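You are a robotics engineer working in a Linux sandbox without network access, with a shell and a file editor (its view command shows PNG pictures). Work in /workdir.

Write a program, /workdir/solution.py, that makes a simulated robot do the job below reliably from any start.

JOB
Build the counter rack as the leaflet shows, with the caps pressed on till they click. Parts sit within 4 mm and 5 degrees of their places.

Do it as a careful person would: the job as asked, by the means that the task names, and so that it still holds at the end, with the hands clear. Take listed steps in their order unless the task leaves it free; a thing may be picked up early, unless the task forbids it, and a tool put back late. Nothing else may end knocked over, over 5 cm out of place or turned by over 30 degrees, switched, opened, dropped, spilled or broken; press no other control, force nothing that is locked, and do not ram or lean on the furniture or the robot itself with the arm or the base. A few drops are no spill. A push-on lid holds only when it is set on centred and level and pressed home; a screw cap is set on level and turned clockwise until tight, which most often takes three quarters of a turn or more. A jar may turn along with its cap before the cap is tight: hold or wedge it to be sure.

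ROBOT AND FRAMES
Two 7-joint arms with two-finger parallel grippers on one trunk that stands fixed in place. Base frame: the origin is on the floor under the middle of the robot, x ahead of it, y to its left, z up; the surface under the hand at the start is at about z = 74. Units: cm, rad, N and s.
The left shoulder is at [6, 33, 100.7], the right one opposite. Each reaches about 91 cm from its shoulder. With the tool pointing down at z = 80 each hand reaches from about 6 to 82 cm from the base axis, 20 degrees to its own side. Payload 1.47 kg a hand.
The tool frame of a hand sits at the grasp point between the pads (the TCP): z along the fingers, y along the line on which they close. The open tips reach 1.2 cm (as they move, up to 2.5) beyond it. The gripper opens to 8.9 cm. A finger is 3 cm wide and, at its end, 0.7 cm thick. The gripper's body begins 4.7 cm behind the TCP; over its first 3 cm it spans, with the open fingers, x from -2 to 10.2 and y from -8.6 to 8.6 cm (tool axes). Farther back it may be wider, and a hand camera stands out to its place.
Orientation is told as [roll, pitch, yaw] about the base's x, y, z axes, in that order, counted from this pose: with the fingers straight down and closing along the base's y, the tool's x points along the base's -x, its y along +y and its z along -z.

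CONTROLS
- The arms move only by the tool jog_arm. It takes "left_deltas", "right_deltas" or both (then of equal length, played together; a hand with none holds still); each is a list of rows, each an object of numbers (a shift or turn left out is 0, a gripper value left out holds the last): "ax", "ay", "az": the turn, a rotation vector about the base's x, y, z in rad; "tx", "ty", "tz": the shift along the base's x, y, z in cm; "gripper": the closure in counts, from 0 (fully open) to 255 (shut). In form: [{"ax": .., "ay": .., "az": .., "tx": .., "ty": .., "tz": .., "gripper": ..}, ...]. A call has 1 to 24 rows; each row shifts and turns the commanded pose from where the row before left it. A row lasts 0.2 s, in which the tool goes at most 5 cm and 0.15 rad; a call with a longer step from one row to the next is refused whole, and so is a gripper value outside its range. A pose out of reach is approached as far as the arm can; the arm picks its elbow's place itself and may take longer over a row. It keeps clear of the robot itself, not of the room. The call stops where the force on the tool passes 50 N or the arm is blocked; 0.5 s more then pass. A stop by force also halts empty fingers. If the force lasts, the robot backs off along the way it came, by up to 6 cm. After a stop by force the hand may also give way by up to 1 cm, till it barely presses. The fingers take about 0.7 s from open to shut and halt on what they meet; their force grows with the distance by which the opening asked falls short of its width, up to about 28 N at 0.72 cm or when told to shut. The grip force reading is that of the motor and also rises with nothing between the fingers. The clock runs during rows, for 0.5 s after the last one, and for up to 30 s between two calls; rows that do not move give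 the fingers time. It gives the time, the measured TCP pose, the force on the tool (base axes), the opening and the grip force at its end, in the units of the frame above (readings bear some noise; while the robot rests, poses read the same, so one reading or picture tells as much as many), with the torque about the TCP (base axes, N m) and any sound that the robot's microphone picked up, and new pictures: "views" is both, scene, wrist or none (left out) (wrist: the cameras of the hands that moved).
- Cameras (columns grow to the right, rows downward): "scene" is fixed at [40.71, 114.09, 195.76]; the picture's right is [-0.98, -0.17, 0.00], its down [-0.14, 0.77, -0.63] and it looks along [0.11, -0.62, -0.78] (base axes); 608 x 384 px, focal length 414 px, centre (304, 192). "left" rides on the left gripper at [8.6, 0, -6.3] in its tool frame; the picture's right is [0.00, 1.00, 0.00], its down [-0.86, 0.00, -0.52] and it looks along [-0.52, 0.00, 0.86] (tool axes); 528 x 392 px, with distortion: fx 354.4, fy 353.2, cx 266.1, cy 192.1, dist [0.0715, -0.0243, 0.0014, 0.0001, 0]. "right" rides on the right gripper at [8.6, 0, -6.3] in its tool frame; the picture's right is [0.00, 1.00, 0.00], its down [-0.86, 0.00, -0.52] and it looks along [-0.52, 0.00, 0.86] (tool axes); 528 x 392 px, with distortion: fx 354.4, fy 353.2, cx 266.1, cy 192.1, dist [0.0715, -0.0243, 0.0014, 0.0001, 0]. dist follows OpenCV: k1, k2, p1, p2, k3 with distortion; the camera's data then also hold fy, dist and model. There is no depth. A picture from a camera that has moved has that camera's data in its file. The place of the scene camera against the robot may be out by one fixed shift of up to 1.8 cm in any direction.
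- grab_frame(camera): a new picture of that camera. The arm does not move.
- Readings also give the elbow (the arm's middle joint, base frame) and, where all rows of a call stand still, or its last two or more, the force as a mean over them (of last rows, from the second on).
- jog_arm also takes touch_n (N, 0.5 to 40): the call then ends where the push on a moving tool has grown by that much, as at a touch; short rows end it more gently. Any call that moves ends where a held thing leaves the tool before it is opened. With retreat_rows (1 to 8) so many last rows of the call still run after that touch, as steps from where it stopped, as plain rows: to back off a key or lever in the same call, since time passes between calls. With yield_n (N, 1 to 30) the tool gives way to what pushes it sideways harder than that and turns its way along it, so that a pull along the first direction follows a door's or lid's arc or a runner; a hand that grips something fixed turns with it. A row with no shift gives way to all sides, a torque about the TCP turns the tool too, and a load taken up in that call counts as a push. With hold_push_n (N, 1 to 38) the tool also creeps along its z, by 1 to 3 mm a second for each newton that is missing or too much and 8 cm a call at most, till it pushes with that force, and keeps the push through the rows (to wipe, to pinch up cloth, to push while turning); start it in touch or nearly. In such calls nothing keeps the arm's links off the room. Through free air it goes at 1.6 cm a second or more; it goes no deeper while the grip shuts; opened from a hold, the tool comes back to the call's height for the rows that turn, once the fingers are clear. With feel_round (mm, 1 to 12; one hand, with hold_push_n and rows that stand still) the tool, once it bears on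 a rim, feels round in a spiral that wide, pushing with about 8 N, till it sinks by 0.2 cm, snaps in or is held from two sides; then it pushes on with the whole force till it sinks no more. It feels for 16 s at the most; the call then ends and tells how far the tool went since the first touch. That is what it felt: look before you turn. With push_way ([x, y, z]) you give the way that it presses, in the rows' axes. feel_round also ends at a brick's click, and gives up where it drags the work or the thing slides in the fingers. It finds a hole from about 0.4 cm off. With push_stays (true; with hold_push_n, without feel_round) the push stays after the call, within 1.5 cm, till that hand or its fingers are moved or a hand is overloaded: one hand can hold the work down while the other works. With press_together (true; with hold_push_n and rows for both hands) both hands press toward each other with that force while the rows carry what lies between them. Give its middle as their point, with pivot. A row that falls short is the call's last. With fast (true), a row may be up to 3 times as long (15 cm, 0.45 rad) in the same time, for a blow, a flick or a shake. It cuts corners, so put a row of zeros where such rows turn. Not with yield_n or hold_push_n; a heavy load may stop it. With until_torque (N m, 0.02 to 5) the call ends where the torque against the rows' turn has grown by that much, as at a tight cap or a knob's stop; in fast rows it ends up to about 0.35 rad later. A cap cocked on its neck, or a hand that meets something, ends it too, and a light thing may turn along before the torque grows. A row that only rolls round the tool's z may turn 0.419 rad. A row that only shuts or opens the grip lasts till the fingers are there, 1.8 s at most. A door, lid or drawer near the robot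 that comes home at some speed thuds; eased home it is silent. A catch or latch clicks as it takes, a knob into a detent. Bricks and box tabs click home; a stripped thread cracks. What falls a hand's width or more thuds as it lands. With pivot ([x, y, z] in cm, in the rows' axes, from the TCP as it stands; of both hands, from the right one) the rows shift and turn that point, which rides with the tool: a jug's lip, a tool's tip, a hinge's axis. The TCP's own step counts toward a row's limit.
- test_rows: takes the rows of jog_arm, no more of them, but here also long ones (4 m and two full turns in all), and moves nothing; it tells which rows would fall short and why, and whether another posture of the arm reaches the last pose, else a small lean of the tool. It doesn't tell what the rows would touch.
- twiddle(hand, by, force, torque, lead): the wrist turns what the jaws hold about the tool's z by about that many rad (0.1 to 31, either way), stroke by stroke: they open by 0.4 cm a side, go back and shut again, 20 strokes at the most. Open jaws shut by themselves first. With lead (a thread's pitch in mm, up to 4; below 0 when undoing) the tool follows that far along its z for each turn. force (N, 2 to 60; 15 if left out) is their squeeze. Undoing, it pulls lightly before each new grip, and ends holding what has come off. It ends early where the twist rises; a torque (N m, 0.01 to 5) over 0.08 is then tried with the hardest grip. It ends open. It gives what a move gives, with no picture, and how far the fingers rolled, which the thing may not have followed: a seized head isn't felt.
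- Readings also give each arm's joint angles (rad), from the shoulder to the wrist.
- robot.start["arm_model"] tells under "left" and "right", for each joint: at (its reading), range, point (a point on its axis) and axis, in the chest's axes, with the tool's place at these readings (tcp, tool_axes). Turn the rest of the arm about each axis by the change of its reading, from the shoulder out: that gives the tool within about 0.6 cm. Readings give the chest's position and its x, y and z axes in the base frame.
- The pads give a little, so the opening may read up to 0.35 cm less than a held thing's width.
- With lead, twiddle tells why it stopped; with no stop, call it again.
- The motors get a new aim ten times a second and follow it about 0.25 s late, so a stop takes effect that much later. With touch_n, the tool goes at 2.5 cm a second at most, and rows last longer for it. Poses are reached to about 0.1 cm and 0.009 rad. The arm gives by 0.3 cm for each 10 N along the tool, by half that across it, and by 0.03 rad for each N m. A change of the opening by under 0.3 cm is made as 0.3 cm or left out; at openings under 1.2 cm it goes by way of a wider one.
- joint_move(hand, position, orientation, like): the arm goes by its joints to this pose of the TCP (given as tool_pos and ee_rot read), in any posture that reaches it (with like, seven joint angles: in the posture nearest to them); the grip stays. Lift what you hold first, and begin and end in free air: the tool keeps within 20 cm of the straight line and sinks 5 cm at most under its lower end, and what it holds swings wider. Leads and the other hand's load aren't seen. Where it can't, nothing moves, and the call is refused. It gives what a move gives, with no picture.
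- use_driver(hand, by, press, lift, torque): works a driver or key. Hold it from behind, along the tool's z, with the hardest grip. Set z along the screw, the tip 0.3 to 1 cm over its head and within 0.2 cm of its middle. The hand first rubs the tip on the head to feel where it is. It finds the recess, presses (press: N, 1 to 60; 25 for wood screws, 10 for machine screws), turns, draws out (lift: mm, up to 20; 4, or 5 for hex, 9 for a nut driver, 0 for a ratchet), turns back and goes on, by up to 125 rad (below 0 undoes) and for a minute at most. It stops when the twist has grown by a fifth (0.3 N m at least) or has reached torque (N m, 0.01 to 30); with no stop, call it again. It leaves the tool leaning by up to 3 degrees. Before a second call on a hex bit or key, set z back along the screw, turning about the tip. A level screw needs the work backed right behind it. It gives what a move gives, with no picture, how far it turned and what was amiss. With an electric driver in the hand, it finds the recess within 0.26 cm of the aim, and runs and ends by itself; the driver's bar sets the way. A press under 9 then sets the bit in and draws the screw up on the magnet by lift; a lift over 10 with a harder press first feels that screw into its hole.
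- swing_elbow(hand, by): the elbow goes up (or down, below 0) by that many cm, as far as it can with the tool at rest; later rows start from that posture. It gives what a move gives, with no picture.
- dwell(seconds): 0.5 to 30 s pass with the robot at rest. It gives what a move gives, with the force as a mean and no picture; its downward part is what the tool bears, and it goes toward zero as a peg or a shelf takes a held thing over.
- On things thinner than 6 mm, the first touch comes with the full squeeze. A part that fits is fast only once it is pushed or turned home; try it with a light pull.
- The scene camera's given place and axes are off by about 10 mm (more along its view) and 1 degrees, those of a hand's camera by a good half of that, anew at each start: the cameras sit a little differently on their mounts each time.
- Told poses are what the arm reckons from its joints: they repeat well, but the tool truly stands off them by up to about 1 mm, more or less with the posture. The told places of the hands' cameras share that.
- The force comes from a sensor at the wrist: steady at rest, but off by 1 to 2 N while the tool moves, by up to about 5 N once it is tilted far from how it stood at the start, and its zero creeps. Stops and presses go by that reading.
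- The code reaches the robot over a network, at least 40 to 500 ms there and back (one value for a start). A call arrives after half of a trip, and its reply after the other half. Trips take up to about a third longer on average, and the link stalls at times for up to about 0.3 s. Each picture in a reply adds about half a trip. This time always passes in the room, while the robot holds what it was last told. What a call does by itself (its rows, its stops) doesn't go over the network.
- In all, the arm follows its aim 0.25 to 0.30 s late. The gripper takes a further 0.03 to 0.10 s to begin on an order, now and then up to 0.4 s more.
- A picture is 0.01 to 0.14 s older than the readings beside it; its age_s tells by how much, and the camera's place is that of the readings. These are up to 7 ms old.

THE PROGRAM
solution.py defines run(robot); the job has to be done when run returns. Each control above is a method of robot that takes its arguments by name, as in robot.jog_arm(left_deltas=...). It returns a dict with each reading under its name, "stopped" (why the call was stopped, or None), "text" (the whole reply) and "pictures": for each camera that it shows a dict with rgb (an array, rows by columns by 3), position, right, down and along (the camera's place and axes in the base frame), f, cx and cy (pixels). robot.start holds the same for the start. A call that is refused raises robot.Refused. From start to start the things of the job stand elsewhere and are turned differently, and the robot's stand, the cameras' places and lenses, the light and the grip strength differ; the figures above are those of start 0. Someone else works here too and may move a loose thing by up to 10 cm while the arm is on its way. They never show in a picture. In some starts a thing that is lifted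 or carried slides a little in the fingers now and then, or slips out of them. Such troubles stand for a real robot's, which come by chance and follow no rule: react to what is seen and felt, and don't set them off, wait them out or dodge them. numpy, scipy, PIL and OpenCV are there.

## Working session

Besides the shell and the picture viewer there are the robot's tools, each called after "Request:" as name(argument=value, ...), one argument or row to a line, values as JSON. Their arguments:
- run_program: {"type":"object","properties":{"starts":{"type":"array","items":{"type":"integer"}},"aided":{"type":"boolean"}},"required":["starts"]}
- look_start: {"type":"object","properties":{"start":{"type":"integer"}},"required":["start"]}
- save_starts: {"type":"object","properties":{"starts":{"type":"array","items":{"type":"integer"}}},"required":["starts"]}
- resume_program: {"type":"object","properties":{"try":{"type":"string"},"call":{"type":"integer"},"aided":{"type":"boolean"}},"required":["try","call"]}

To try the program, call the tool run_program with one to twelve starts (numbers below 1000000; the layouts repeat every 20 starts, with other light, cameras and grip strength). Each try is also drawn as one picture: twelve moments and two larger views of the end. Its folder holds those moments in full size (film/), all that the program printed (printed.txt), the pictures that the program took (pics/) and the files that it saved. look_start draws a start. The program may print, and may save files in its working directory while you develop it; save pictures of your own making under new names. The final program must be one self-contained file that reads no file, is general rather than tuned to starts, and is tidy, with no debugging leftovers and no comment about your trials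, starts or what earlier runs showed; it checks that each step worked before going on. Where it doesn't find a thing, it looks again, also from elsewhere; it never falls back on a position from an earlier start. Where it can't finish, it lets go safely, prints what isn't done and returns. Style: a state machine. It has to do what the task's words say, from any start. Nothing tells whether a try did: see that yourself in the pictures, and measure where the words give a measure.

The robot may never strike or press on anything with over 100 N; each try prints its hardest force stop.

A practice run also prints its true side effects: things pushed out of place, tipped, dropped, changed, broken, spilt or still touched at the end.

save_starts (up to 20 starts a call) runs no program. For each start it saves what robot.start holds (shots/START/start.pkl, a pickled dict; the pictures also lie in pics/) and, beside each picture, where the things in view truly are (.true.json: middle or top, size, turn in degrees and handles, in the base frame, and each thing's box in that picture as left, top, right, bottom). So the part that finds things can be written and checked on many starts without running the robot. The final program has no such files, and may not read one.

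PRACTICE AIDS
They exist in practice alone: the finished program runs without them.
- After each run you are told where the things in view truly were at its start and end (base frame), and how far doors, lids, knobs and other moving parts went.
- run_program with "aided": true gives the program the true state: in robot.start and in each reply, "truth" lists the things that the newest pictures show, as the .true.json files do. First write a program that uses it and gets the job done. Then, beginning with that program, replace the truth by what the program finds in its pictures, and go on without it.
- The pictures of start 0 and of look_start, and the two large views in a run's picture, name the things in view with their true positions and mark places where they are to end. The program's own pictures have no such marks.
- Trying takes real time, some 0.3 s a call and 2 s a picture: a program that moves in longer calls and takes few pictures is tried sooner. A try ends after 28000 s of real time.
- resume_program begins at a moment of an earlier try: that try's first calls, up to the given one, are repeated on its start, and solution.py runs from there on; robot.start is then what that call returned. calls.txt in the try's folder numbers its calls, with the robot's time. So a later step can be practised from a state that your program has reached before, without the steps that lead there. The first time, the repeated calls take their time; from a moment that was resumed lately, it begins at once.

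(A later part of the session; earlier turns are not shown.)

```bash
cd /workdir && cat dev/src/62_grasps.py dev/src/64_places.py
```

```text
# --------------------------------------------------------------------------------------
# Grasps, as tool poses in the part's frame
# --------------------------------------------------------------------------------------

Grasps = namedtuple("Grasps", "tools widths costs askew")
FINGER_ROOM = 1.1
HAND_BALLS = np.array([(0, 0, 0.5, 3.0), (0, 3.5, -4.5, 3.4), (0, -3.5, -4.5, 3.4), (0, 0, -10.5, 5.8),
                       (0, 0, -17, 5.8), (9.2, 0, -8.5, 3.6), (0, 0, -26, 8.5)])


def backed(tools, distance):
    """The tool poses, drawn back along their fingers."""
    return shifted(tools, -distance * tools[..., :3, 2])


def pinches(shape, centres, closing, width, depths, cost=0.0, askew=False, angles=range(0, 360, 15)):
    """Grasps that close along one line round the centres, with the tips so deep beyond them."""
    first = -Z if abs(closing[2]) < 0.5 else Y
    tools, costs = [], []
    for centre, depth, angle, sign in itertools.product(np.array(centres, float), depths, angles, (1, -1)):
        approach = math.cos(angle * DEG) * first + math.sin(angle * DEG) * cross(closing, first)
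        tools.append(pose(centre + approach * (depth - tip_reach(width)), axes_from(approach, sign * closing)))
        costs.append(cost + 0.1 * norm(centre - shape.middle) + 0.8 * (max(depths) - depth))
    tools, hand, part = np.array(tools), hand_solid(width + 0.4, width + FINGER_ROOM), solid(pose(), shape.hull)
    free = np.min([body_gaps(backed(tools, distance), hand, part) for distance in (0, 2, 4)], 0) > 0.15
    return Grasps(tools[free], np.full(free.sum(), width), np.array(costs)[free], np.full(free.sum(), askew))


def corner_pinches(shape, centres, width, depths):
    """Grasps on a square part that are turned against its faces, for where the arm can do no better."""
    return [pinches(shape, centres, heading((quarter + angle) * DEG),
                    round(width * math.sqrt(2) * math.cos((45 - abs(angle)) * DEG), 2), depths,
                    cost=1.0 + abs(angle) / 15, askew=True, angles=range(-90, 91, 15))
            for quarter in (0, 90) for angle in (-30, -15, 15, 30, 45)]


@cache
def grasps_of(shape):
    if shape is UPRIGHT:
        along = [(0, 0, z) for z in (2.5, 6.3, 9.8, 11.5, 13.2, 16.5, 20.2)]
        groups = [pinches(shape, along, closing, POST, (0.55, 1.5)) for closing in (X, Y)]
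        groups += corner_pinches(shape, [(0, 0, 11.5), (0, 0, 20.2)], POST, (1.8,))
    elif shape is BEAM:
        along = [(x, 0, 0) for x in range(-8, 9, 2)]
        angles = [side + tilt for side in (0, 180) for tilt in range(-60, 61, 15)]
        groups = [pinches(shape, along, Y, 1.4, (0.0, 0.75), angles=angles),
                  pinches(shape, along, Y, 1.4, (-0.35,), cost=3.0, angles=range(-30, 31, 15)),
                  pinches(shape, along, Z, 2.2, (0.35, 0.9), cost=0.8, angles=angles)]
    elif shape is DECK:
        angles, depths = range(-60, 61, 10), (0.3, 0.65, 0.95)
        groups = [pinches(shape, [(x, y, 2.2) for x in (-4, -2, 0, 2, 4) for y in (-7.05, 7.05)], Y, 0.3, depths, angles=angles),
                  pinches(shape, [(x, y, 2.2) for x in (-10.65, 10.65) for y in (-2, 0, 2)], X, 0.3, depths, 3.0, angles=angles)]
        groups = [group._replace(costs=group.costs + 0.3 * np.abs(dot(group.tools[:, :2, 3], cross(group.tools[:, :3, 1], Z)[:, :2])))
                  for group in groups]
    else:
        centre = [(0, 0, 1.0)]
        groups = [pinches(shape, centre, closing, CAP_WIDTH, (-0.1, 0.3, 0.7)) for closing in (X, Y)]
        groups += corner_pinches(shape, centre, CAP_WIDTH, (0.3, 0.7))
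    return Grasps(*(np.concatenate(column) for column in zip(*groups)))


@cache
def twins_of(shape):
    """For each turn that leaves the shape as it is, which grasp each grasp turns into."""
    tools = grasps_of(shape).tools
    return np.array([cdist((symmetry @ tools).reshape(-1, 16), tools.reshape(-1, 16)).argmin(1) for symmetry in shape.symmetry])


def crowding(first, second):
    """Cost of having one hand at each of the first tool poses and the other at each of the second."""
    one, two = (HAND_BALLS[:, :3] @ np.swapaxes(tools[:, :3, :3], 1, 2) + tools[:, None, :3, 3] for tools in (first, second))
    gaps = np.full((len(first), len(second)), FAR)
    for a, b in np.ndindex(len(HAND_BALLS), len(HAND_BALLS)):
        np.minimum(gaps, cdist(one[:, a], two[:, b]) - HAND_BALLS[a, 3] - HAND_BALLS[b, 3], out=gaps)
    spread = ramp(cdist(one[:, -1], two[:, -1]), 20.0, 42.0)
    return np.where(gaps > 0.2, 0.25 * (FAR - gaps) + 2.0 * (1 - spread), np.inf).astype(np.float32)


@cache
def crowding_of(shape):
    return crowding(grasps_of(shape).tools, grasps_of(shape).tools)
# --------------------------------------------------------------------------------------
# The places of the parts in the rack, and the way into each
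# --------------------------------------------------------------------------------------

RACK_TOP = TABLE + PLATE + POST_HEIGHT
Step = namedtuple("Step", "frame look", defaults=(False,))


def level_frame(position, along):
    return pose(position, turn(yaw_of(along) * Z))


def raised(frame, height):
    return shifted(frame, height * Z)


class Place:
    """Where a part belongs. Its goal follows from where the things that bear it really are.

    The way in is a list of the part's frames that ends right over the goal. The hand leaves by
    drawing back along its fingers and then, where it would stand among the uprights, by rising.
    """

    shape, drops, draw_back, rise_to = None, (0.0,), 8.0, 0.0

    def __init__(self, name, bearers):
        self.name, self.bearers, self.part = name, bearers, None

    @property
    def frame(self):
        return self.part.frame if self.part else self.goal()

    def fill(self, part):
        self.part, part.done, part.frame = part, True, self.goal()

    def vacate(self):
        self.part.done, self.part = False, None

    def goal(self):
        raise NotImplementedError

    def way_in(self, goal):
        raise NotImplementedError

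    def key_points(self):
        """Points of the part at which it has to fit, in its own frame."""
        return self.shape.corners

    def confined(self, frame):
        """The part's frame as it is seen, held to what the place allows."""
        return frame

    def misfit(self, frame, aim):
        return norm(apply(frame, self.key_points()) - apply(aim, self.key_points())).max()


class Base(Place):
    shape = PLINTH


class Socket(Place):
    shape = UPRIGHT

    def __init__(self, name, base, x, y):
        super().__init__(name, [base])
        self.seat = level_frame((x, y, PLATE), -x * X)

    def goal(self):
        return self.bearers[0].frame @ self.seat

    def way_in(self, goal):
        return [Step(raised(goal, 9.5)), Step(raised(goal, 6.0), look=True)]

    def key_points(self):
        return np.array([(0, 0, 0.0), (0, 0, 8.0), (2.0, 0, 4.0)])


class Pockets(Place):
    """A beam has only 2 mm of play between its uprights, so it is swung in between them end by end."""

    shape, drops, draw_back, rise_to = BEAM, (0.0, 0.4, 0.8, 1.2), 4.0, RACK_TOP + 5.0

    def __init__(self, name, sockets, floor):
        super().__init__(name, sockets)
        self.floor = floor

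    def goal(self):
        a, b = (apply(socket.frame, (POST / 2, 0, self.floor + TONGUE_DROP)) for socket in self.bearers)
        return level_frame((a + b) / 2, b - a)

    def way_in(self, goal):
        along, over = goal[:3, 0], raised(goal, POCKET_DEPTH + 0.8)
        side = -np.sign(goal[0, 1])
        aside = side * goal[:3, 1]
        swung = turned(over, -side * 6.5 * DEG * Z, apply(over, 12.4 * X))
        beside = shifted(swung, 2.6 * aside - 0.6 * along)
        return [Step(raised(beside, RACK_TOP + 4.0 - beside[2, 3])), Step(beside, look=True),
                Step(shifted(swung, -0.6 * along)), Step(shifted(swung, 0.22 * along)),
                Step(shifted(over, 0.22 * along)), Step(over)]

    def key_points(self):
        return np.array([(-12.0, 0, 0), (12.0, 0, 0)])

    def confined(self, frame):
        """Between its uprights, the beam's ends are hard to see, but it cannot be off along its length."""
        goal = self.goal()
        along, aside, over = apply(inverse(goal), frame[:3, 3])
        return shifted(frame, (np.clip(along, -0.15, 0.15) - along) * goal[:3, 0]) if abs(aside) < 1.0 and over < 5.0 else frame


class Shelf(Place):
    shape, draw_back, rise_to = DECK, 4.0, RACK_TOP + 5.0

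    def __init__(self, name, beams, sockets):
        super().__init__(name, [*beams, *sockets])

    def goal(self):
        beams, posts = (np.array([place.frame for place in group]) for group in (self.bearers[:2], self.bearers[2:]))
        along = unit(beams[0, :3, 0] + np.sign(beams[0, :3, 0] @ beams[1, :3, 0]) * beams[1, :3, 0])
        centre = beams[:, :3, 3].mean(0) + (BEAM_TOP - RIB) * Z
        between_posts = (posts[:, :3, 3] + posts[:, :3, 2] * (centre[2] - posts[:, 2:3, 3])).mean(0)
        return level_frame(centre + along * ((between_posts - centre) @ along), along)

    def way_in(self, goal):
        over_pockets = TABLE + PLATE + POCKET_FLOORS[1] + POCKET_DEPTH + 0.2 - goal[2, 3]
        last = [Step(raised(goal, 1.6), look=True)] if over_pockets > 3 else []
        return [Step(raised(goal, RACK_TOP + 4.5 - goal[2, 3]), look=True), Step(raised(goal, over_pockets), look=True), *last]

    def key_points(self):
        return np.array([(x, y, RIB) for x in (-10.5, 10.5) for y in (-6.0, 6.0)])


class PostTop(Place):
    shape, draw_back, clicked, presses = CAP, 7.0, False, 0

    def vacate(self):
        super().vacate()
        self.clicked, self.presses = False, 0

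    def goal(self):
        return self.bearers[0].frame @ pose((POST_HEIGHT - CAP_DEPTH) * Z)

    def way_in(self, goal):
        return [Step(raised(goal, 6.0)), Step(raised(goal, CAP_DEPTH + 0.8), look=True)]


class Spot(Place):
    """A free spot on the table."""

    drops = (0.0, 0.3, 0.6, 1.0)

    def __init__(self, shape, frame):
        super().__init__("table", [])
        self.shape, self.rest = shape, frame

    def fill(self, part):
        part.frame = self.rest

    def goal(self):
        return self.rest

    def way_in(self, goal):
        return [Step(raised(goal, 6.0), look=True), Step(raised(goal, 1.5))]


def rack_places(plinth):
    """The places in the order of the leaflet's steps. Within a step the far side comes first."""
    base = Base("plinth", [])
    base.part = plinth
    far, left = np.sign(plinth.frame[0, 1]), np.sign(plinth.frame[1, 0])
    rows = {name: [Socket(f"{name} {end} upright", base, 13.5 * left * x, 6.5 * far * y) for end, x in (("left", 1), ("right", -1))]
            for name, y in (("far", 1), ("near", -1))}
    sockets = [*rows["far"], *rows["near"]]
    places = list(sockets)
    for level, floor in zip(("lower", "upper"), POCKET_FLOORS):
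        beams = [Pockets(f"{level} {name} beam", row, floor) for name, row in rows.items()]
        places += [*beams, Shelf(f"{level} deck", beams, sockets)]
    return places + [PostTop(f"cap of the {socket.name}", [socket]) for socket in sockets]
```

```bash
cd /workdir && cat dev/src/66_routes.py dev/src/70_sight.py
```

```text
# --------------------------------------------------------------------------------------
# Choosing arms and grasps
# --------------------------------------------------------------------------------------

LEAST_GAP, HOVER, LIFT = 0.22, 8.0, 4.5
HANDOVER_COST, SET_DOWN_COST = 4.0, 25.0


def sweep(paths, anchor):
    """The poses along the paths, at most 3 cm apart, beginning with the anchor."""
    yield paths[:, anchor]
    for a, b in itertools.pairwise(paths.swapaxes(0, 1)):
        shift = b[:, :3, 3] - a[:, :3, 3]
        count = math.ceil(norm(shift).max() / 3.0)
        for k in range(count):
            yield shifted(a, shift * k / count)
    yield paths[:, -1]


def judge(arm, space, paths, widths, anchor, daring=0.0):
    """Cost and first posture for each path of the hand, with fingers set for things of these widths.

    At a high cost, the hand may come closer to things than it should by as much as daring.
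    """
    kinematics = arm.kinematics
    wrists = backed(paths[:, anchor], -kinematics.wrist_in_tool[2])[:, :3, 3]
    reach = kinematics.upper + kinematics.fore + norm(kinematics.wrist_in_tool[:2])
    gaps = np.where(norm(wrists - kinematics.shoulder) < reach, FAR, -FAR)
    for width in np.unique(widths[gaps > 0]):
        hand, group = hand_solid(width, width + FINGER_ROOM), np.nonzero((widths == width) & (gaps > 0))[0]
        for tools in sweep(paths[group], anchor):
            alive = gaps[group] > LEAST_GAP - daring
            apart = np.where(table_gaps(tools[alive], hand) > LEAST_GAP, FAR, -FAR)
            apart[apart > 0] = body_gaps(tools[alive][apart > 0], hand, space.things)
            gaps[group[alive]] = np.minimum(gaps[group[alive]], apart)
    costs, joints = reach_along(space, paths, hand_solid(4.0), arm.joints, gaps > LEAST_GAP - daring, anchor)
    return Reach(costs + 1.5 * (1 - ramp(gaps, LEAST_GAP, 1.5)) + 60 * np.maximum(LEAST_GAP - gaps, 0), joints)


def picking(arm, space, part, tools, widths, daring):
    """Cost and first posture for taking the part with each grasp; space does not hold the part."""
    at = part.frame @ tools
    lifted = body_gaps(np.array([raised(part.frame, h) for h in (0.0, 1.5, 3.0, LIFT)]), solid(pose(), part.shape.hull), space.things)
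    blocked = np.inf if lifted.min() < min(0.0, lifted[0]) - 0.3 else 0.0
    costs, joints = judge(arm, space, np.stack([backed(at, HOVER), at, raised(at, LIFT)], 1), widths, 1, daring)
    return Reach(costs + blocked, joints)


def least_drops(space, place, goals, tools, widths):
    """How far over its seat the part has to be let go, for the fingers to keep off what is below."""
    gaps, seated = np.zeros((len(place.drops), len(tools))), goals @ tools
    for (k, drop), width in itertools.product(enumerate(place.drops if len(place.drops) > 1 else ()), np.unique(widths)):
        gaps[k, widths == width] = space.hand_gaps(raised(seated[widths == width], drop), hand_solid(width, width + FINGER_ROOM))
    return np.array(place.drops)[np.argmax(gaps >= np.minimum(LEAST_GAP + 0.1, gaps[-1] - 0.02), 0)]


def way_out(place, seated):
    """The hand's poses after it has let go."""
    back = backed(seated, place.draw_back)
    return [back, shifted(back, np.maximum(place.rise_to - back[..., 2:3, 3], 0.0) * Z)]


def placing(arm, space, place, goals, tools, widths):
    """Cost and first posture for bringing the part to each goal with the grasp that goes with it."""
    ways = np.array([[step.frame for step in place.way_in(goal)] for goal in goals.reshape(-1, 4, 4)]) @ tools[:, None]
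    drops = least_drops(space, place, goals, tools, widths)
    seated = shifted(goals @ tools, drops[:, None] * Z)
    paths = np.concatenate([ways, np.stack([seated, *way_out(place, seated)], 1)], 1)
    costs, joints = judge(arm, space, paths, widths, ways.shape[1])
    return Reach(costs + 1.5 * drops, joints)


def passed_on(crowded, costs):
    """For each giver's grasp, the cost of going on by way of each taker's grasp."""
    return HANDOVER_COST + crowded + costs.astype(np.float32)


def onward_costs(cell, place, without=()):
    """For each arm and grasp, the cost of getting from there into the place, by up to two handovers."""
    shape, grasps = place.shape, grasps_of(place.shape)
    direct = {}
    for arm in cell.arms:
        square, costs = ~grasps.askew, np.full(len(grasps.tools), np.inf)
        costs[square] = placing(arm, cell.space(arm, without, postures=()), place, place.goal(),
                                grasps.tools[square], grasps.widths[square]).costs
        direct[arm] = costs[twins_of(shape)].min(0)
    onward = direct
    for _ in range(2 if shape in (UPRIGHT, BEAM) else 0):
        onward = {arm: np.minimum(direct[arm], passed_on(crowding_of(shape), taking_costs(shape, onward[arm.other])).min(1))
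                  for arm in cell.arms}
    return onward


def taking_costs(shape, onward):
    grasps = grasps_of(shape)
    return np.where(grasps.askew, np.inf, grasps.costs + onward)


def set_down_costs(shape):
    """Cost of going on by way of the table; it is least for grasps from the part's upper side."""
    return SET_DOWN_COST + 2.0 * (1 + grasps_of(shape).tools[:, 2, 2]) * (shape is not UPRIGHT)


Pick = namedtuple("Pick", "cost arm part tool width joints")


def best_pick(cell, part, onward=None, without=(), extra=(), unrest=0.0):
    """The cheapest way to take up a part, counting what has to follow. Unrest makes the choice freer and bolder."""
    grasps, picks, daring = grasps_of(part.shape), [], min(0.15 * unrest, 0.6)
    usable = ~grasps.askew | (part.frame[2, 2] > 0.99)
    for arm in cell.arms:
        costs, joints = np.full(len(usable), np.inf), np.zeros((len(usable), 7))
        space = cell.space(arm, [part, *without], extra, postures=())
        costs[usable], joints[usable] = picking(arm, space, part, grasps.tools[usable], grasps.widths[usable], daring)
        costs += grasps.costs + np.minimum(set_down_costs(part.shape), onward[arm] if onward else np.inf)
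        best = np.argmin(costs + unrest * cell.random.random(len(costs)))
        picks.append(Pick(costs[best], arm, part, grasps.tools[best], grasps.widths[best], joints[best]))
    return min(picks, key=lambda pick: pick.cost)


def obstructions(cell, part, others):
    """Those of the other parts that have to go before this one can be taken up."""
    if not np.isfinite(best_pick(cell, part, None, others).cost):
        return []
    for other in sorted(others, key=lambda other: -norm(other.centre - part.centre)):
        fewer = [each for each in others if each is not other]
        if np.isfinite(best_pick(cell, part, None, fewer).cost):
            others = fewer
    return others


def plan_meeting(giver, tool, width):
    """Postures in which the giver shows its load and the other hand hovers before this grasp on it."""
    cell, taker, part = giver.cell, giver.other, giver.load
    own = inverse(giver.grip)
    rotations = Rotation.random(2500, cell.random).as_matrix()
    across = unit(rotations @ (backed(own, 24.0) - backed(tool, 24.0))[:3, 3]) * giver.side
    forward = rotations @ (own[:3, 2] + tool[:3, 2])
    rotations = rotations[(across[:, 1] > 0.6) & (forward[:, 0] > -0.3) & (forward[:, 2] < 0.5)]
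    centres = cell.random.uniform((42, -14, 88), (58, 14, 114), (len(rotations), 3))
    frames = pose(centres - rotations @ part.shape.middle, rotations)
    spaces = [cell.space(arm, [part], postures=()) for arm in (giver, taker)]
    frames = frames[spaces[0].hand_gaps(frames, solid(pose(), part.shape.hull)) > 3.0]
    if not len(frames):
        return None
    paths = (np.stack([frames @ own, backed(frames @ own, HOVER)], 1), np.stack([backed(frames @ tool, HOVER), frames @ tool], 1))
    giving = judge(giver, spaces[0], paths[0], np.full(len(frames), giver.opening + 2.0), 0)
    taking = judge(taker, spaces[1], paths[1], np.full(len(frames), width + 2.0), 1)
    costs = giving.costs + taking.costs + 0.04 * (frames[:, :3, :3] @ part.shape.middle + frames[:, :3, 3])[:, 2]
    for k in np.argsort(costs)[:min(20, np.isfinite(costs).sum())]:
        giver_ends, taker_ends = (np.vstack([reach.joints[k], arm.kinematics.follow(reach.joints[k], path[k, 1:], 4)[0]])
                                  for arm, reach, path in zip((giver, taker), (giving, taking), paths))
        if cell.space(taker, [part], postures=giver_ends).gaps(taker_ends, hand_solid(width + 2.0)).min() > 0.8:
            return giving.joints[k], taking.joints[k]
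    return None


Plan = namedtuple("Plan", "cost joints symmetry drop")


def plan_placing(arm, places):
    """For each of these places of one kind, the best way to put the load there with the grip as it is."""
    place, symmetry = places[0], np.array(arm.load.shape.symmetry)
    space = arm.cell.space(arm, postures=())
    goals = np.repeat([place.goal() for place in places], len(symmetry), 0)
    tools = np.tile(symmetry @ inverse(arm.grip), (len(places), 1, 1))
    widths = np.full(len(tools), arm.opening)
    reach, drops = placing(arm, space, place, goals, tools, widths), least_drops(space, place, goals, tools, widths)
    best = reach.costs.reshape(len(places), -1).argmin(1)
    return [Plan(reach.costs[k], reach.joints[k], symmetry[choice], drops[k])
            for choice, k in zip(best, best + len(symmetry) * np.arange(len(places)))]


Handover = namedtuple("Handover", "cost tool width postures")


def plan_handover(giver, onward, limit, unrest):
    """The best handover that costs less than the limit, or None."""
    shape, grasps = giver.load.shape, grasps_of(giver.load.shape)
    costs = passed_on(crowding(inverse(giver.grip)[None], grasps.tools)[0], taking_costs(shape, onward[giver.other]))
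    costs = costs + unrest * giver.cell.random.random(len(costs))
    for k in np.argsort(costs)[:12]:
        postures = costs[k] < limit and plan_meeting(giver, grasps.tools[k], grasps.widths[k])
        if postures:
            return Handover(costs[k], grasps.tools[k], grasps.widths[k], postures)
    return None


TIP_CORNER, TIP_RADIUS = np.array([0.9, 0.0, 1.82]), 0.6
Press = namedtuple("Press", "cost arm offset joints")


def plan_press(cell, cap, unrest):
    """The best way to bear on the middle of a cap with shut finger tips: flat, or leaning, on one corner."""
    leans, yaws = np.array(list(itertools.product((0, -25, 25, -45, 45, -65, 65), range(0, 360, 15)))).T
    rotations = turn(np.outer(yaws * DEG, Z)) @ turn(np.outer(leans * DEG, Y)) @ TOOL_DOWN
    corners = TIP_CORNER * np.stack([-np.sign(leans), *np.ones((2, len(leans)))], 1)
    offsets = pose((CAP_HEIGHT + TIP_RADIUS) * Z - np.einsum("nij,nj->ni", rotations, corners), rotations)
    over, presses = raised(shifted(offsets, cap.frame[:3, 3]), 1.2), []
    for arm in cell.arms:
        costs, joints = judge(arm, cell.space(arm, [cap], postures=()), np.stack([backed(over, 5.0), over], 1), np.zeros(len(over)), 1)
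        costs = costs + 0.12 * np.abs(leans) + 2 * unrest * cell.random.random(len(costs))
        best = np.argmin(costs)
        presses.append(Press(costs[best], arm, offsets[best], joints[best]))
    return min(presses, key=lambda press: press.cost)


RESTS = {UPRIGHT: [np.eye(3), *quarter_turns((X, [1, 3]), (Y, [3]))], BEAM: [np.eye(3), *quarter_turns((X, [1, 3, 2]))],
         DECK: [np.eye(3)], CAP: [np.eye(3), *quarter_turns((X, [1, 2]))]}


def plan_set_down(arm, rack, onward):
    """A free spot for the load, from which it is easily taken up again once the rack stands there."""
    cell, shape, options = arm.cell, arm.load.shape, []
    things = cell.space(arm, extra=rack, postures=()).things
    for number, rest in enumerate(RESTS[shape]):
        places = cell.random.uniform((36, -54, 0, -math.pi), (62, 54, 0, math.pi), (1500, 4))
        frames = pose(places[:, :3], turn(np.outer(places[:, 3], Z))) @ shape.resting(pose(-rest @ shape.middle, rest), TABLE)
        gaps = body_gaps(frames, solid(pose(), grown(shape.hull, 1.5)), things)
        inland = (frames[:, 0, :3] @ shape.corners.T).min(1) + frames[:, 0, 3] > 34
        chosen = np.argsort(-gaps - cell.random.random(len(gaps)))
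        chosen = chosen[inland[chosen] & (gaps[chosen] > 0)][:80]
        if not len(chosen):
            continue
        spots = [Spot(shape, frame) for frame in frames[chosen]]
        plans = plan_placing(arm, spots)
        costs = np.array([plan.cost for plan in plans]) + 0.5 * (FAR - gaps[chosen])
        for k in np.argsort(costs)[:min(3, np.isfinite(costs).sum())]:
            again = best_pick(cell, Part(shape, spots[k].rest), onward, [arm.load], rack).cost
            options.append((costs[k] + again + (3.0 if number and not onward else 0.0), spots[k], plans[k]))
    cost, spot, plan = min(options, key=lambda option: option[0], default=(np.inf, None, None))
    if not np.isfinite(cost):
        raise Setback(f"there is no spot to set the {shape.name} down")
    return spot, plan
# --------------------------------------------------------------------------------------
# Looking over the whole table
# --------------------------------------------------------------------------------------

STATIONS = np.array([((32, 10, 128), (60, 6, 78)), ((62, 12, 126), (66, -4, 78)), ((42, 26, 134), (46, 22, 78)),
                     ((68, 26, 128), (68, 40, 78)), ((54, 66, 126), (64, 36, 78)), ((30, 44, 130), (60, 46, 78))], float)
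INVENTORY = {DECK: 2, BEAM: 4, HOLDER: 1, LEAFLET: 1, UPRIGHT: 4, CAP: 4}
LOOKING_OPENING = 1.5


def clear_the_view(arm):
    if abs(arm.opening - LOOKING_OPENING) > 0.4:
        arm.set_opening(LOOKING_OPENING)


def tour(cell, stray):
    """Pictures of the table from high over it, each hand on its own side, up to so far off the stations."""
    views = []
    for arm in cell.free_arms:
        clear_the_view(arm)
        for eye, target in STATIONS * (1, arm.side, 1):
            eye = eye + stray * cell.random.uniform((-1, -1, -0.5), (1, 1, 0.2))
            if go_to_best(arm, viewing_tools(eye, target, 12)):
                views.append(arm.look())
    return views


def eyes_round(cell, target, distances, elevations, count):
    """Camera places on all sides of a point."""
    azimuth, elevation, distance = cell.random.uniform(*zip((0, 360), elevations, distances), (count, 3)).T
    return target + distance[:, None] * (heading(azimuth * DEG) * np.cos(elevation * DEG)[:, None] + np.outer(np.sin(elevation * DEG), Z))


def share_in_sight(eyes, points, blockers):
    """For each camera place, the share of the points that nothing hides."""
    hidden = np.zeros((len(points), len(eyes)), bool)
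    for frame, boxes in blockers:
        back = inverse(frame)
        hidden |= [pierces(point, apply(back, eyes), boxes) for point in apply(back, points)]
    return 1 - hidden.mean(0)


def look_round(cell, target, count, elevations=(45, 85)):
    """Pictures of one spot from several sides."""
    views = []
    for arm in itertools.islice(itertools.cycle(cell.free_arms), count):
        eyes = eyes_round(cell, target, (30, 42), elevations, 80)
        costs = 6 * (1 - share_in_sight(eyes, target + 6 * CORNERS[1::2] * (1, 1, 0.2), cell.blockers()))
        for view in views:
            costs += 6 * ramp(norm(eyes - view.frame[:3, 3]), 22.0, 5.0)
        if go_to_best(arm, viewing_tools(eyes, target, 4), np.repeat(costs, 4)):
            clear_the_view(arm)
            views.append(arm.look())
    return views


def refit(cell, part, views, freedom=any_way(0.05, 0.004)):
    """A fit close to the part's frame that leaves out what only just shows behind other parts."""
    return fit_pose(views, part.shape, part.frame, freedom, [(frame, grown(boxes, 0.25)) for frame, boxes in cell.blockers(part)], (4, 2))


def is_gone(fit):
    """Whether the pictures show the part's place without it; the less they show, the worse the fit has to be."""
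    return (0.3 - fit.support) * math.sqrt(fit.count) > 0.6


def find_plinth(cell, views):
    """The plinth's frame; the cameras' mountings are set right on it."""
    guesses = usual_guesses(Chart(views), PLINTH)
    if guesses:
        frame = max(guesses, key=lambda guess: guess[0])[1][0]
        plinth = Part(PLINTH, fit_pose(views, PLINTH, frame, on_table(1.0, 0.05), reaches=(14, 8)).frame)
        errors = [arm.camera.error for arm in cell.arms]
        calibrate(views, [plinth], [], (16, 10, 6, 3, 2))
        if fit_pose(views, PLINTH, plinth.frame, on_table(0.1, 0.01), reaches=(2,)).support > 0.8 * GOOD_SUPPORT:
            return plinth.frame
        for arm, error in zip(cell.arms, errors):
            arm.camera.error = error
    raise Setback("the plinth is not to be seen")


def still_there(cell, part, views):
    """Refits a loose part; false if the pictures show its place without it."""
    fit = refit(cell, part, views, on_table(0.3, 0.03) if part.level else any_way(0.2, 0.02))
    if fit.support > NEW_SUPPORT:
        part.frame = fit.frame
    return not is_gone(fit)


def missing(cell, shape):
    return INVENTORY[shape] - sum(part.shape is shape for part in cell.parts)


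def take_stock(cell, views, hints=()):
    """Adds the parts that the pictures show and that were not known yet; hints are parts where they may be."""
    chart = Chart(views, tall=[part for part in cell.rack if part.shape is UPRIGHT])
    shelves = [part.frame[2, 3] + RIB + 0.3 for part in cell.rack if part.shape is DECK]
    for shape in INVENTORY:
        if missing(cell, shape):
            frames = [hint.frame for hint in hints if hint.shape is shape]
            cell.parts += find(chart, shape, missing(cell, shape), cell.parts, frames, shelves)
            if shape in (BEAM, CAP):
                calibrate(views, [part for part in cell.parts if part.level and part.shape not in (LEAFLET, HOLDER)],
                          cell.parts, (4, 2))


# --------------------------------------------------------------------------------------
# Looking at the work
# --------------------------------------------------------------------------------------

CLOSE_REACHES, SURE_SUPPORT = (16, 6, 2), 0.5
LOOKOUT_DIP = 10 * DEG


def share_in_picture(tools, points):
    """For each tool pose, the share of the points that its camera shows clear of the fingers."""
    cameras = tools @ CAMERA
    across, down, depth = np.moveaxis((points - cameras[:, None, :3, 3]) @ cameras[:, :3, :3], -1, 0)
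    return ((np.abs(across) < 0.66 * depth) & (np.abs(down + LOOKOUT_DIP * depth) < 0.32 * depth)).mean(1)


def watch(worker, part, points, coming=()):
    """Yields pictures of these points of a part, taken by the free hand, each across the line of sight of the last.

    The free hand keeps out of the postures that the worker is coming to.
    """
    cell, observer, target = worker.cell, worker.other, points.mean(0)
    blockers = [*cell.blockers(part), *cell.robot_blockers(observer)[1:]]
    distances = 0.9 * norm(points - target).max() + np.array([18.0, 32.0])
    eye = apply(observer.tool, CAMERA[:3, 3])
    seen = share_in_sight(eye[None], points, blockers) * share_in_picture(observer.tool[None], points)
    if seen[0] > 0.6 and norm(eye - target) < distances[1] + 4.0 and observer.opening < 2 * LOOKING_OPENING:
        yield observer.look()
    else:
        eye = apply(worker.tool, CAMERA[:3, 3])
    while True:
        eyes = eyes_round(cell, target, distances, (28 if part.shape is DECK else 10, 70), 600)
        eyes = eyes[norm(eyes - observer.kinematics.shoulder) < 76]
        end_on = ((unit(eyes - target) @ (points - target).T) ** 2).sum(1) / ((points - target) ** 2).sum()
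        costs = (10 * (1 - share_in_sight(eyes, points, blockers)) + 0.1 * norm(eyes - target) + 8 * end_on
                 + 8 * (unit(eyes - target) @ unit(eye - target)) ** 2)
        for batch in np.array_split(np.argsort(costs), 3):
            tools = viewing_tools(eyes[batch], target, 6, LOOKOUT_DIP)
            if go_to_best(observer, tools, np.repeat(costs[batch], 6) + 10 * (1 - share_in_picture(tools, points)), coming):
                break
        else:
            return
        clear_the_view(observer)
        eye = apply(observer.tool, CAMERA[:3, 3])
        yield observer.look()


def slid(part, distances):
    """The part's frame and, if it is long and thin, that frame slid along its length."""
    if part.shape not in (UPRIGHT, BEAM):
        return [part.frame]
    along = part.frame[:3, np.argmax(np.diff(part.shape.bounds))]
    return [part.frame] + [shifted(part.frame, sign * distance * along) for distance in distances for sign in (-1, 1)]


def sight_loose(arm, part):
    """Refits a part that lies before the hand."""
    standing = part.shape is UPRIGHT and abs(part.frame[2, 2]) > 0.5
    freedom = on_table(0.5, 0.06) if part.level else any_way(0.25, 0.02)
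    views, blockers = [arm.look()], arm.cell.blockers(part)
    fit = best_fit(views, part.shape, slid(part, () if standing else (1.5, 3.0, 4.5, 6.0)), freedom, blockers, CLOSE_REACHES, trust=1.1)
    if fit.support < GOOD_SUPPORT:
        raise Lost(part, "is no longer where it was")
    part.frame = right_way_up(views, part.shape, fit.frame, blockers)


def is_askew(arm):
    """Whether the load is held by its edges and not by two faces."""
    return np.abs(arm.grip[1, :3]).max() < math.cos(9 * DEG) and arm.load.shape is not DECK


def play_in_hand(arm):
    """How the load may be off in the fingers: it slides and swivels between the pads, and a thin wall sags."""
    sag, swivel = {DECK: (0.05, 0.06), CAP: (0.005, 0.008)}.get(arm.load.shape, (0.015, 0.06))
    freedom = np.kron(np.eye(2), arm.tool[:3, :3]) @ np.diag([0.35, 0.2, 0.35, sag, swivel, sag])
    if is_askew(arm):
        freedom = np.column_stack([freedom, np.r_[0, 0, 0, 0.15 * arm.load.frame[:3, 2]]])
    return Unknown([arm.load], freedom, apply(arm.tool, (tip_reach(arm.opening) - 1.0) * Z))


def slipped(arm, centre):
    """Frames to which the load may have slipped between the pads. A deck that sags prises them apart."""
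    frame, axes = arm.load.frame, arm.tool[:3, :3]
    if arm.load.shape is DECK:
        inward = axes[:, 1] * np.sign((arm.load.centre - centre) @ axes[:, 1])
        sag, hinge = math.asin(frame[:3, 2] @ inward), unit(cross(frame[:3, 2], inward))
        slips = [turned(frame, (angle * DEG - sag) * hinge, centre) for angle in np.arange(0, max(200 * (arm.opening - 0.33), 1), 7)[:5]]
    else:
        slips = [shifted(frame, 1.2 * axes @ way) for way in (0 * X, X, -X, Z, -Z)]
    return [turned(slip, angle * DEG * axes[:, 1], centre) for slip in slips for angle in range(-40, 41, 8)]


def play_of_rack(cell):
    """How the rack may be off: as a whole on the table, each upright about its foot, and each other part."""
    plinth, *others = cell.rack
    return [Unknown(cell.rack, on_table(0.2, 0.006), plinth.centre)] + [
        Unknown([part], np.diag([0, 0, 0, 0.012, 0.012, 0.02])[:, 3:], part.frame[:3, 3]) if part.shape is UPRIGHT
        else Unknown([part], any_way(0.08, 0.02 if part.shape is CAP else 0.005), part.centre) for part in others]


def sight_rack(cell, views, wanted):
    """Refits the rack, and tells which of the wanted parts are gone from it."""
    adjust(views, play_of_rack(cell), cell.parts, (12, 6), wobble=0.1)
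    return [part for part in wanted if is_gone(refit(cell, part, views))]


def sight_load(arm, views):
    """Finds how the load sits in the fingers: much as it did, or else slid and swivelled further."""
    (part,), freedom, centre = play_in_hand(arm)
    blockers = arm.cell.blockers(part)

    def search(frames):
        return best_fit(views, part.shape, frames, freedom, blockers, CLOSE_REACHES, centre, trust=1.07)

    fit = search(slid(part, (0.9, 1.8, 2.7, 3.6)))
    if fit.support < SURE_SUPPORT or part.shape is DECK:
        fit = search([fit.frame, *slipped(arm, centre)])
    if part.shape is UPRIGHT:
        fit = search([fit.frame @ alike for alike in UPRIGHT.alike])
    if fit.support < GOOD_SUPPORT:
        raise Setback(f"the {part.shape.name} is not to be seen in the fingers")
    arm.hold(part, fit.frame)


def sight_work(arm, points, bearers=(), coming=()):
    """Refits the load together with the parts that are to bear it; tells whether the free hand had a view."""
    cell, views = arm.cell, list(itertools.islice(watch(arm, arm.load, points, coming), 2))
    if views:
        if bearers and (gone := sight_rack(cell, views, [cell.rack[0], *bearers])):
            raise Lost(gone[0], "is no longer where it was")
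        sight_load(arm, views)
        adjust([*views, arm.look()], [play_in_hand(arm), *(play_of_rack(cell) if bearers else ())], cell.parts, (8, 4, 2), wobble=0.15)
        arm.hold(arm.load, arm.load.frame)
    return bool(views)


def sight_seated(cell, place, views):
    """How far the part in a place is off its seat, by these pictures."""
    part = place.part
    part.frame = place.goal()
    adjust(views, [Unknown([part], any_way(0.3, 0.03), part.centre), *play_of_rack(cell)], cell.parts, (10, 5, 2), wobble=0.15)
    part.frame = place.confined(part.frame)
    return place.misfit(part.frame, place.goal()) if refit(cell, part, views).support > GOOD_SUPPORT else np.inf
```

```bash
cd /workdir && cat dev/src/72_skills.py dev/src/80_machine.py
```

```text
# --------------------------------------------------------------------------------------
# Skills: taking up, handing over, putting in place
# --------------------------------------------------------------------------------------

SEATED = 0.4
PRESS_FORCES = (24.0, 30.0)


def widest_opening(space, tool, width):
    """The widest opening that the hand has room for on its way to the grasp."""
    tools = np.array([backed(tool, distance) for distance in np.linspace(0, HOVER, 7)])
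    openings = width + np.array([3.6, 2.8, 2.0, 1.5, FINGER_ROOM, 0.7])
    gaps = np.array([space.hand_gaps(tools, hand_solid(width + 0.7, opening)).min() for opening in openings])
    return openings[np.argmax(gaps >= min(0.5, max(gaps[-2], min(gaps[-1], 0.1)) - 0.01))]


def pinched_frame(arm, part):
    """Where the part is once the fingers have centred it; the opening tells whether they have turned it too."""
    tool = inverse(part.frame) @ arm.tool
    spins = np.arange(-45, 46, 3) * DEG if part.shape in (UPRIGHT, CAP) and abs(tool[2, 1]) < 0.1 else np.zeros(1)
    turned_tools = pose(rotation=turn(np.outer(spins, Z))) @ tool
    widths = np.abs(turned_tools[:, :3, 1]) @ np.diff(part.shape.hull[0])[:, 0]
    return arm.tool @ inverse(turned_tools[np.argmin(np.abs(widths - arm.opening) + 0.3 * np.abs(spins))])


def grasp(arm, part, tool, width):
    """Moves in from the hover and shuts the fingers on the part."""
    opening, aim = arm.opening, part.frame @ tool
    if arm.advance(backed(aim, 0.6 * HOVER)):
        arm.advance(aim)
    if norm((arm.tool - aim)[:3, 3]) > 0.45:
        raise Setback(f"the {arm.name} hand touched something on its way to the {part.shape.name}")
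    arm.set_opening(0.0)
    narrowest = min(width, np.diff(part.shape.hull[0]).min() if part.shape is not CAP else CAP_WIDTH)
    if not max(0.4 * narrowest, narrowest - 0.45) < arm.opening < width + 0.5:
        arm.set_opening(opening)
        raise Setback(f"the {arm.name} hand did not get hold of the {part.shape.name}")
    arm.hold(part, pinched_frame(arm, part))


def take_up(pick):
    _, arm, part, tool, width, joints = pick
    aim = part.frame @ tool
    go_to_start(arm, postures_along(arm, joints, [aim, raised(aim, LIFT)]))
    arm.set_opening(widest_opening(arm.cell.space(arm), aim, width))
    sight_loose(arm, part)
    if norm((part.frame @ tool - aim)[:3, 3]) > 1.0:
        raise Lost(part, "has been shifted")
    grasp(arm, part, tool, width)
    arm.way_back = [raised(arm.aim, LIFT)]
    arm.withdraw()


def hand_over(giver, tool, width, postures):
    taker, part = giver.other, giver.load
    go_to_start(giver, [postures[0]])
    aim = part.frame @ tool
    sight_work(giver, apply(part.frame, part.shape.corners[:8]))
    if is_astray(aim, part.frame @ tool):
        raise Setback(f"the {part.shape.name} has slid in the fingers")
    taker.set_opening(width + 2.0)
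    taker.travel(postures[1])
    grasp(taker, part, tool, width)
    taker.way_back = []
    giver.way_back = [backed(giver.aim, HOVER)]
    giver.let_go(2.0)
    giver.withdraw()


def is_astray(planned, needed):
    """Whether the tool would have to leave its planned pose by so much that the plan no longer holds."""
    shift, spin = difference(planned, needed)
    return norm(shift) > 2.0 or norm(spin) > 10 * DEG


class Placing:
    """Puts an arm's load into a place in the rack, while the other hand watches."""

    def __init__(self, arm, place, plan):
        self.arm, self.place, self.drop, self.part = arm, place, plan.drop, arm.load
        arm.hold(self.part, self.part.frame @ inverse(plan.symmetry))
        self.planned = [self.carrying(step.frame) for step in self.way]
        seated = self.carrying(self.end)
        self.postures = postures_along(arm, plan.joints, [*self.planned[1:], seated, *way_out(place, seated)])

    @property
    def way(self):
        return self.place.way_in(self.place.goal())

    @property
    def end(self):
        """The frame in which the load is to be let go."""
        return raised(self.place.goal(), self.drop)

    @property
    def height(self):
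        return self.part.frame[2, 3] - self.end[2, 3]

    @property
    def points(self):
        return apply(self.part.frame, self.place.key_points())

    def carrying(self, frame):
        """The tool pose that brings the load to a frame."""
        return frame @ inverse(self.arm.grip)

    def run(self, wary):
        self.bring_in(wary)
        if not self.seat():
            raise Setback(f"the {self.place.name} does not go in")
        self.release()
        self.check()
        self.arm.withdraw()

    def look(self):
        if not sight_work(self.arm, self.points, [bearer.part for bearer in self.place.bearers], self.postures):
            raise Setback(f"the {self.arm.other.name} hand has no view of the {self.place.name}")
        self.arm.hold(self.part, self.place.confined(self.part.frame))

    def line_up(self, number):
        """Brings the load to this step of its way by sight; a large correction is looked at again."""
        for _ in range(3):
            self.look()
            aim = self.way[number].frame
            if is_astray(self.planned[number], self.carrying(aim)):
                raise Setback(f"the {self.part.shape.name} has slid in the fingers")
            off = self.place.misfit(self.part.frame, aim)
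            if self.arm.jog(self.carrying(aim)) and off < 0.8:
                return
        raise Setback(f"the {self.place.name} does not line up")

    def bring_in(self, wary):
        go_to_start(self.arm, self.postures)
        for number, step in enumerate(self.way):
            if number and not self.arm.advance(self.carrying(self.way[number].frame)):
                raise Setback(f"the {self.place.name} touched something on its way in")
            if step.look or wary and not number:
                self.line_up(number)

    def seat(self):
        """Lowers the load; if it catches on the way, lifts it and lines it up anew. Tells whether it is in."""
        arm = self.arm
        for _ in range(3):
            arm.way_back.append(arm.aim)
            arm.jog(self.carrying(raised(self.end, 0.0 if self.drop else -0.3)), step=0.3)
            if self.settle():
                return True
            arm.jog(arm.way_back.pop(), touch=15.0)
            self.line_up(-1)
        return False

    def settle(self):
        """Tells whether the lowered load is in. A long part can swivel unfelt, so it is looked at."""
        self.look()
        return self.place.misfit(self.part.frame, self.end) < SEATED + 0.05

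    def release(self):
        arm = self.arm
        arm.way_back = way_out(self.place, arm.aim)[::-1]
        arm.let_go(FINGER_ROOM)
        self.place.fill(self.part)
        arm.jog(arm.way_back.pop(), touch=15.0)

    def check(self):
        """Makes sure that the part has stayed in its seat; before it is given up, it is looked at from another side."""
        views = [self.arm.look()]
        for view in itertools.islice(watch(self.arm, self.part, self.points, self.postures), 2):
            views.append(view)
            if sight_seated(self.arm.cell, self.place, views) < SEATED:
                self.place.fill(self.part)
                return
        self.place.vacate()
        raise Lost(self.part, f"does not sit right as the {self.place.name}")


class Plugging(Placing):
    """A part that catches on the rim of its seat is felt into it."""

    loose_height = SEATED

    def settle(self):
        if self.height > self.loose_height:
            self.arm.press_down(12.0, feel_round=4)
        return self.height < self.loose_height


class Capping(Plugging):
    """A cap is only set on, as it would slide in the fingers before it clicks."""

    loose_height = CAP_DEPTH / 2

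    def seat(self):
        """A cap that will not go on at all is taken to be upside down."""
        seated = super().seat()
        if not seated:
            self.arm.hold(self.part, self.part.frame @ CAP_FLIP)
        return seated


class SettingDown(Placing):
    """Sets the load down on a free spot of the table."""

    def look(self):
        sight_work(self.arm, self.points, (), self.postures)

    def settle(self):
        return self.height < 2 * SEATED

    def check(self):
        sight_loose(self.arm, self.part)


def put_in(arm, place, plan, wary=False):
    way = SettingDown if isinstance(place, Spot) else {UPRIGHT: Plugging, CAP: Capping}.get(place.shape, Placing)
    way(arm, place, plan).run(wary)


def press_home(place, press):
    """Presses on a cap with the shut finger tips until it clicks."""
    _, arm, offset, joints = press
    cap = place.part
    go_to_start(arm, postures_along(arm, joints, [shifted(offset, cap.frame[:3, 3])]))
    arm.set_opening(0.0)
    if sight_rack(arm.cell, [arm.look()], [cap]):
        raise Lost(cap, "is no longer on its upright")
    bearing = shifted(offset, cap.frame[:3, 3])
    if not arm.advance(raised(bearing, 1.2)) or arm.advance(raised(bearing, -0.8)):
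        raise Lost(cap, "was not felt where it was seen")
    for force in PRESS_FORCES:
        arm.press_down(force)
        if arm.cell.click_heard:
            place.clicked, arm.cell.click_heard = True, False
            return arm.withdraw()
    raise Setback(f"the {place.name} has not clicked")
# --------------------------------------------------------------------------------------
# The state machine
# --------------------------------------------------------------------------------------

PATIENCE, MOST_PRESSES, MOST_INSPECTIONS = 70, 6, 3


class State(Enum):
    SURVEY = auto()
    CHOOSE = auto()
    PICK = auto()
    ROUTE = auto()
    HAND_OVER = auto()
    INSERT = auto()
    PRESS = auto()
    SET_DOWN = auto()
    RECOVER = auto()
    INSPECT = auto()
    GIVE_UP = auto()
    LET_GO = auto()
    LEAVE = auto()
    END = auto()


AFTER_TROUBLE = {State.GIVE_UP: State.LET_GO, State.LET_GO: State.LEAVE, State.LEAVE: State.END}


class Job:
    """Each state is a method that does its work and returns the next state.

    Trouble leads to RECOVER. Unrest counts the troubles since the last part went in, and makes the
    plans vary; after PATIENCE states in which no part has gone in, the job is given up.
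    """

    def __init__(self, robot):
        self.cell = Cell(robot)
        self.places, self.lost, self.cleared, self.stranded = [], [], [], {}
        self.pick_plan = self.handover = self.plan = None
        self.clearing, self.unsure = False, True
        self.idle = self.unrest = self.searches = self.inspections = 0

    def run(self, state=State.SURVEY):
        while state is not State.END:
            self.idle += 1
            if self.idle == PATIENCE:
                state = State.GIVE_UP
            try:
                state = getattr(self, state.name.lower())()
            except (Setback, Lost) as trouble:
                print(f"{state.name}: {trouble}")
                self.unrest += 1
                if isinstance(trouble, Lost):
                    self.doubt(trouble.part)
                state = AFTER_TROUBLE.get(state, State.RECOVER)

    # What the states ask about the job

    @property
    def place(self):
        """The first place that is still empty."""
        return next((place for place in self.places if not place.part), None)

    @property
    def unclicked(self):
        return [place for place in self.places if place.shape is CAP and place.part and not place.clicked]

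    @property
    def to_press(self):
        return next((place for place in self.unclicked if place.presses < MOST_PRESSES), None)

    @property
    def carrier(self):
        return next((arm for arm in self.cell.arms if arm.load), None)

    def loose(self, *shapes):
        held = [arm.load for arm in self.cell.arms]
        return [part for part in self.cell.parts if part.shape in shapes and not part.done and part not in held]

    def rack_to_come(self, shape):
        """The parts that will have been added by the time that the last one of this shape is in."""
        last = max(number for number, place in enumerate(self.places) if place.shape is shape)
        return [Part(place.shape, place.goal()) for place in self.places[:last + 1] if not place.part]

    def is_stranded(self, part):
        """Whether the growing rack would put the part out of reach."""
        if part not in self.stranded:
            gone = self.loose(UPRIGHT, part.shape) if part.shape is not CAP else self.loose(*RESTS)
            self.stranded[part] = not np.isfinite(best_pick(self.cell, part, None, gone, self.rack_to_come(part.shape)).cost)
        return self.stranded[part]

    def plan_clearing(self, part):
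        """Plans to move the part to a free spot, or first another that is in its way; false if neither can be done."""
        if part in self.cleared:
            return False
        self.pick_plan, self.clearing = best_pick(self.cell, part, unrest=self.unrest), True
        if not np.isfinite(self.pick_plan.cost):
            others = [other for other in self.loose(*RESTS) if other is not part and other not in self.cleared]
            picks = (best_pick(self.cell, other, unrest=self.unrest) for other in obstructions(self.cell, part, others))
            self.pick_plan = next((pick for pick in picks if np.isfinite(pick.cost)), None)
        return self.pick_plan is not None

    # Keeping track of the parts

    def doubt(self, part):
        """Notes that a part has to be looked for. Unless it has been dropped, it is kept clear of till then."""
        self.unsure = True
        if part.shape is not PLINTH and part not in self.lost:
            self.lost.append(part)
        for arm in self.cell.arms:
            if arm.load is part:
                arm.load = None
                self.strike_off([part])

    def strike_off(self, parts):
        self.cell.parts = [part for part in self.cell.parts if part not in parts]

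    def look_about(self):
        """Pictures of the whole table and of the spots where parts were lost, taken from safely high up."""
        cell = self.cell
        for arm in cell.arms if self.places else ():
            park(arm)
        self.strike_off([part for part in self.lost if not part.done])
        cell.unseen = [UNSEEN]
        try:
            views = tour(cell, 8.0 if self.unrest else 0.0)
            for part in self.lost[-2:]:
                views += look_round(cell, part.centre if part.done else np.r_[part.centre[:2], TABLE], 3)
        finally:
            cell.unseen = []
        return views

    def locate_rack(self, views):
        """Finds the plinth, unless it is seen where it was. Whatever is not seen to be gone from it goes with it."""
        cell = self.cell
        if not self.places:
            cell.parts.append(Part(PLINTH, find_plinth(cell, views), done=True))
            self.places = rack_places(cell.rack[0])
        elif not still_there(cell, plinth := cell.rack[0], views):
            frames = find_plinth(cell, views) @ PLINTH.symmetry
            plinth.frame = max(frames, key=lambda frame: frame[:3, 0] @ plinth.frame[:3, 0])
            self.stranded.clear()
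        for place in self.places:
            if place.part:
                place.fill(place.part)
        gone = sight_rack(cell, views, [part for part in self.lost if part.done])
        self.strike_off(gone)
        for place in self.places:
            if place.part in gone:
                place.vacate()

    def adopt(self):
        """Counts as placed the parts that have been found sitting in an empty place."""
        for place in self.places:
            for part, symmetry in itertools.product(self.loose(place.shape), place.shape.symmetry):
                if not place.part and place.misfit(part.frame @ symmetry, place.goal()) < SEATED:
                    place.fill(part)

    # The states

    def survey(self):
        cell, views = self.cell, self.look_about()
        self.locate_rack(views)
        self.strike_off([part for part in self.loose(*INVENTORY) if not still_there(cell, part, views)])
        take_stock(cell, views, self.lost)
        self.adopt()
        self.lost = [part for part in self.lost if not part.done and missing(cell, part.shape)]
        unfound = [shape.name for shape in INVENTORY if missing(cell, shape)]
        self.searches = self.searches + 1 if unfound else 0
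        if self.searches % 3:
            raise Setback(f"not yet found: {', '.join(unfound)}")
        self.unsure = False
        return State.ROUTE if self.carrier else State.CHOOSE

    def choose(self):
        cell, place = self.cell, self.place
        if self.to_press:
            return State.PRESS
        if not place:
            return State.INSPECT
        candidates = self.loose(place.shape)
        if not candidates:
            return State.SURVEY if self.searches < 6 else State.GIVE_UP
        stranded = sorted(filter(self.is_stranded, self.loose(*RESTS)), key=lambda part: part in candidates)
        urgent = [stranded.pop()] if stranded and stranded[-1] in candidates else []
        if any(self.plan_clearing(part) for part in stranded):
            return State.PICK
        onward = onward_costs(cell, place)
        if not any(np.isfinite(costs).any() for costs in onward.values()):
            near_by = sorted(self.loose(*RESTS), key=lambda part: norm(part.centre - place.goal()[:3, 3]))
            if any(self.plan_clearing(part) for part in near_by):
                return State.PICK
            raise Setback(f"there is no way in for the {place.name}")
        for parts in (urgent, candidates):
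            picks = [best_pick(cell, part, onward, unrest=self.unrest) for part in parts]
            if any(np.isfinite(pick.cost) for pick in picks):
                self.pick_plan, self.clearing = min(picks, key=lambda pick: pick.cost), False
                return State.PICK
            if any(self.plan_clearing(part) for part in parts):
                return State.PICK
        raise Lost(candidates[0], "is out of reach")

    def pick(self):
        take_up(self.pick_plan)
        self.stranded.pop(self.pick_plan.part, None)
        self.cleared += [self.pick_plan.part] * self.clearing
        return State.ROUTE

    def route(self):
        arm = self.carrier
        if self.clearing or arm.load.shape is not self.place.shape:
            return State.SET_DOWN
        self.plan = plan_placing(arm, [self.place])[0]
        direct = np.inf if is_askew(arm) else self.plan.cost
        if direct > HANDOVER_COST + 3.0 and arm.load.shape in (UPRIGHT, BEAM):
            self.handover = plan_handover(arm, onward_costs(self.cell, self.place), direct - 2.0, self.unrest)
            if self.handover:
                return State.HAND_OVER
        return State.INSERT if np.isfinite(direct) else State.SET_DOWN

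    def hand_over(self):
        hand_over(self.carrier, *self.handover[1:])
        return State.ROUTE

    def insert(self):
        place, self.cell.click_heard = self.place, False
        put_in(self.carrier, place, self.plan, wary=self.unrest > 0)
        print(f"The {place.name} is in.")
        self.idle, self.unrest, self.cleared = 0, 0, []
        return State.CHOOSE

    def press(self):
        place = self.to_press
        place.presses += 1
        plan = plan_press(self.cell, place.part, self.unrest)
        if not np.isfinite(plan.cost):
            raise Setback(f"the {place.name} cannot be pressed")
        press_home(place, plan)
        print(f"The {place.name} has clicked.")
        self.idle = self.unrest = 0
        return State.CHOOSE

    def set_down(self):
        arm = self.carrier
        shape = arm.load.shape
        onward = onward_costs(self.cell, self.place) if shape is self.place.shape and not self.clearing else None
        put_in(arm, *plan_set_down(arm, self.rack_to_come(shape), onward))
        return State.CHOOSE

    def recover(self):
        for arm in self.cell.arms:
            arm.withdraw()
        self.unsure |= self.unrest % 3 == 0
        self.clearing |= self.unrest % 4 == 0
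        return State.SURVEY if self.unsure else State.ROUTE if self.carrier else State.CHOOSE

    def inspect(self):
        """Looks the finished rack over from all round."""
        cell = self.cell
        self.inspections += 1
        views = look_round(cell, cell.rack[0].centre + 14 * Z, 4, elevations=(30, 65))
        gone = sight_rack(cell, views, cell.rack)
        if gone and self.inspections < MOST_INSPECTIONS:
            raise Lost(gone[-1], "is not to be seen in the rack")
        faults = [f"the {place.name} does not seem to sit right" for place in self.places
                  if place.part in gone or place.misfit(place.part.frame, place.goal()) > SEATED]
        faults += [f"the {place.name} has not clicked" for place in self.unclicked]
        print(f"Not done: {', '.join(faults)}." if faults else "The rack is built.")
        return State.LEAVE

    def give_up(self):
        undone = [place.name for place in self.places if not place.part or place in self.unclicked]
        print(f"Not done: {', '.join(undone or ['the last look' if self.places else 'the whole rack'])}.")
        for arm in self.cell.arms:
            arm.withdraw()
        if self.carrier:
            put_in(self.carrier, *plan_set_down(self.carrier, [], None))
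        return State.LEAVE

    def let_go(self):
        """Where the load cannot be taken to a free spot, it is lowered onto what is below."""
        for arm in self.cell.arms:
            arm.withdraw()
            if arm.load:
                arm.advance(raised(arm.aim, TABLE - arm.tool[2, 3]))
                arm.let_go(FINGER_ROOM)
                arm.withdraw()
        return State.LEAVE

    def leave(self):
        for arm in self.cell.arms:
            arm.withdraw()
            park(arm)
        return State.END


def run(robot):
    Job(robot).run()
```

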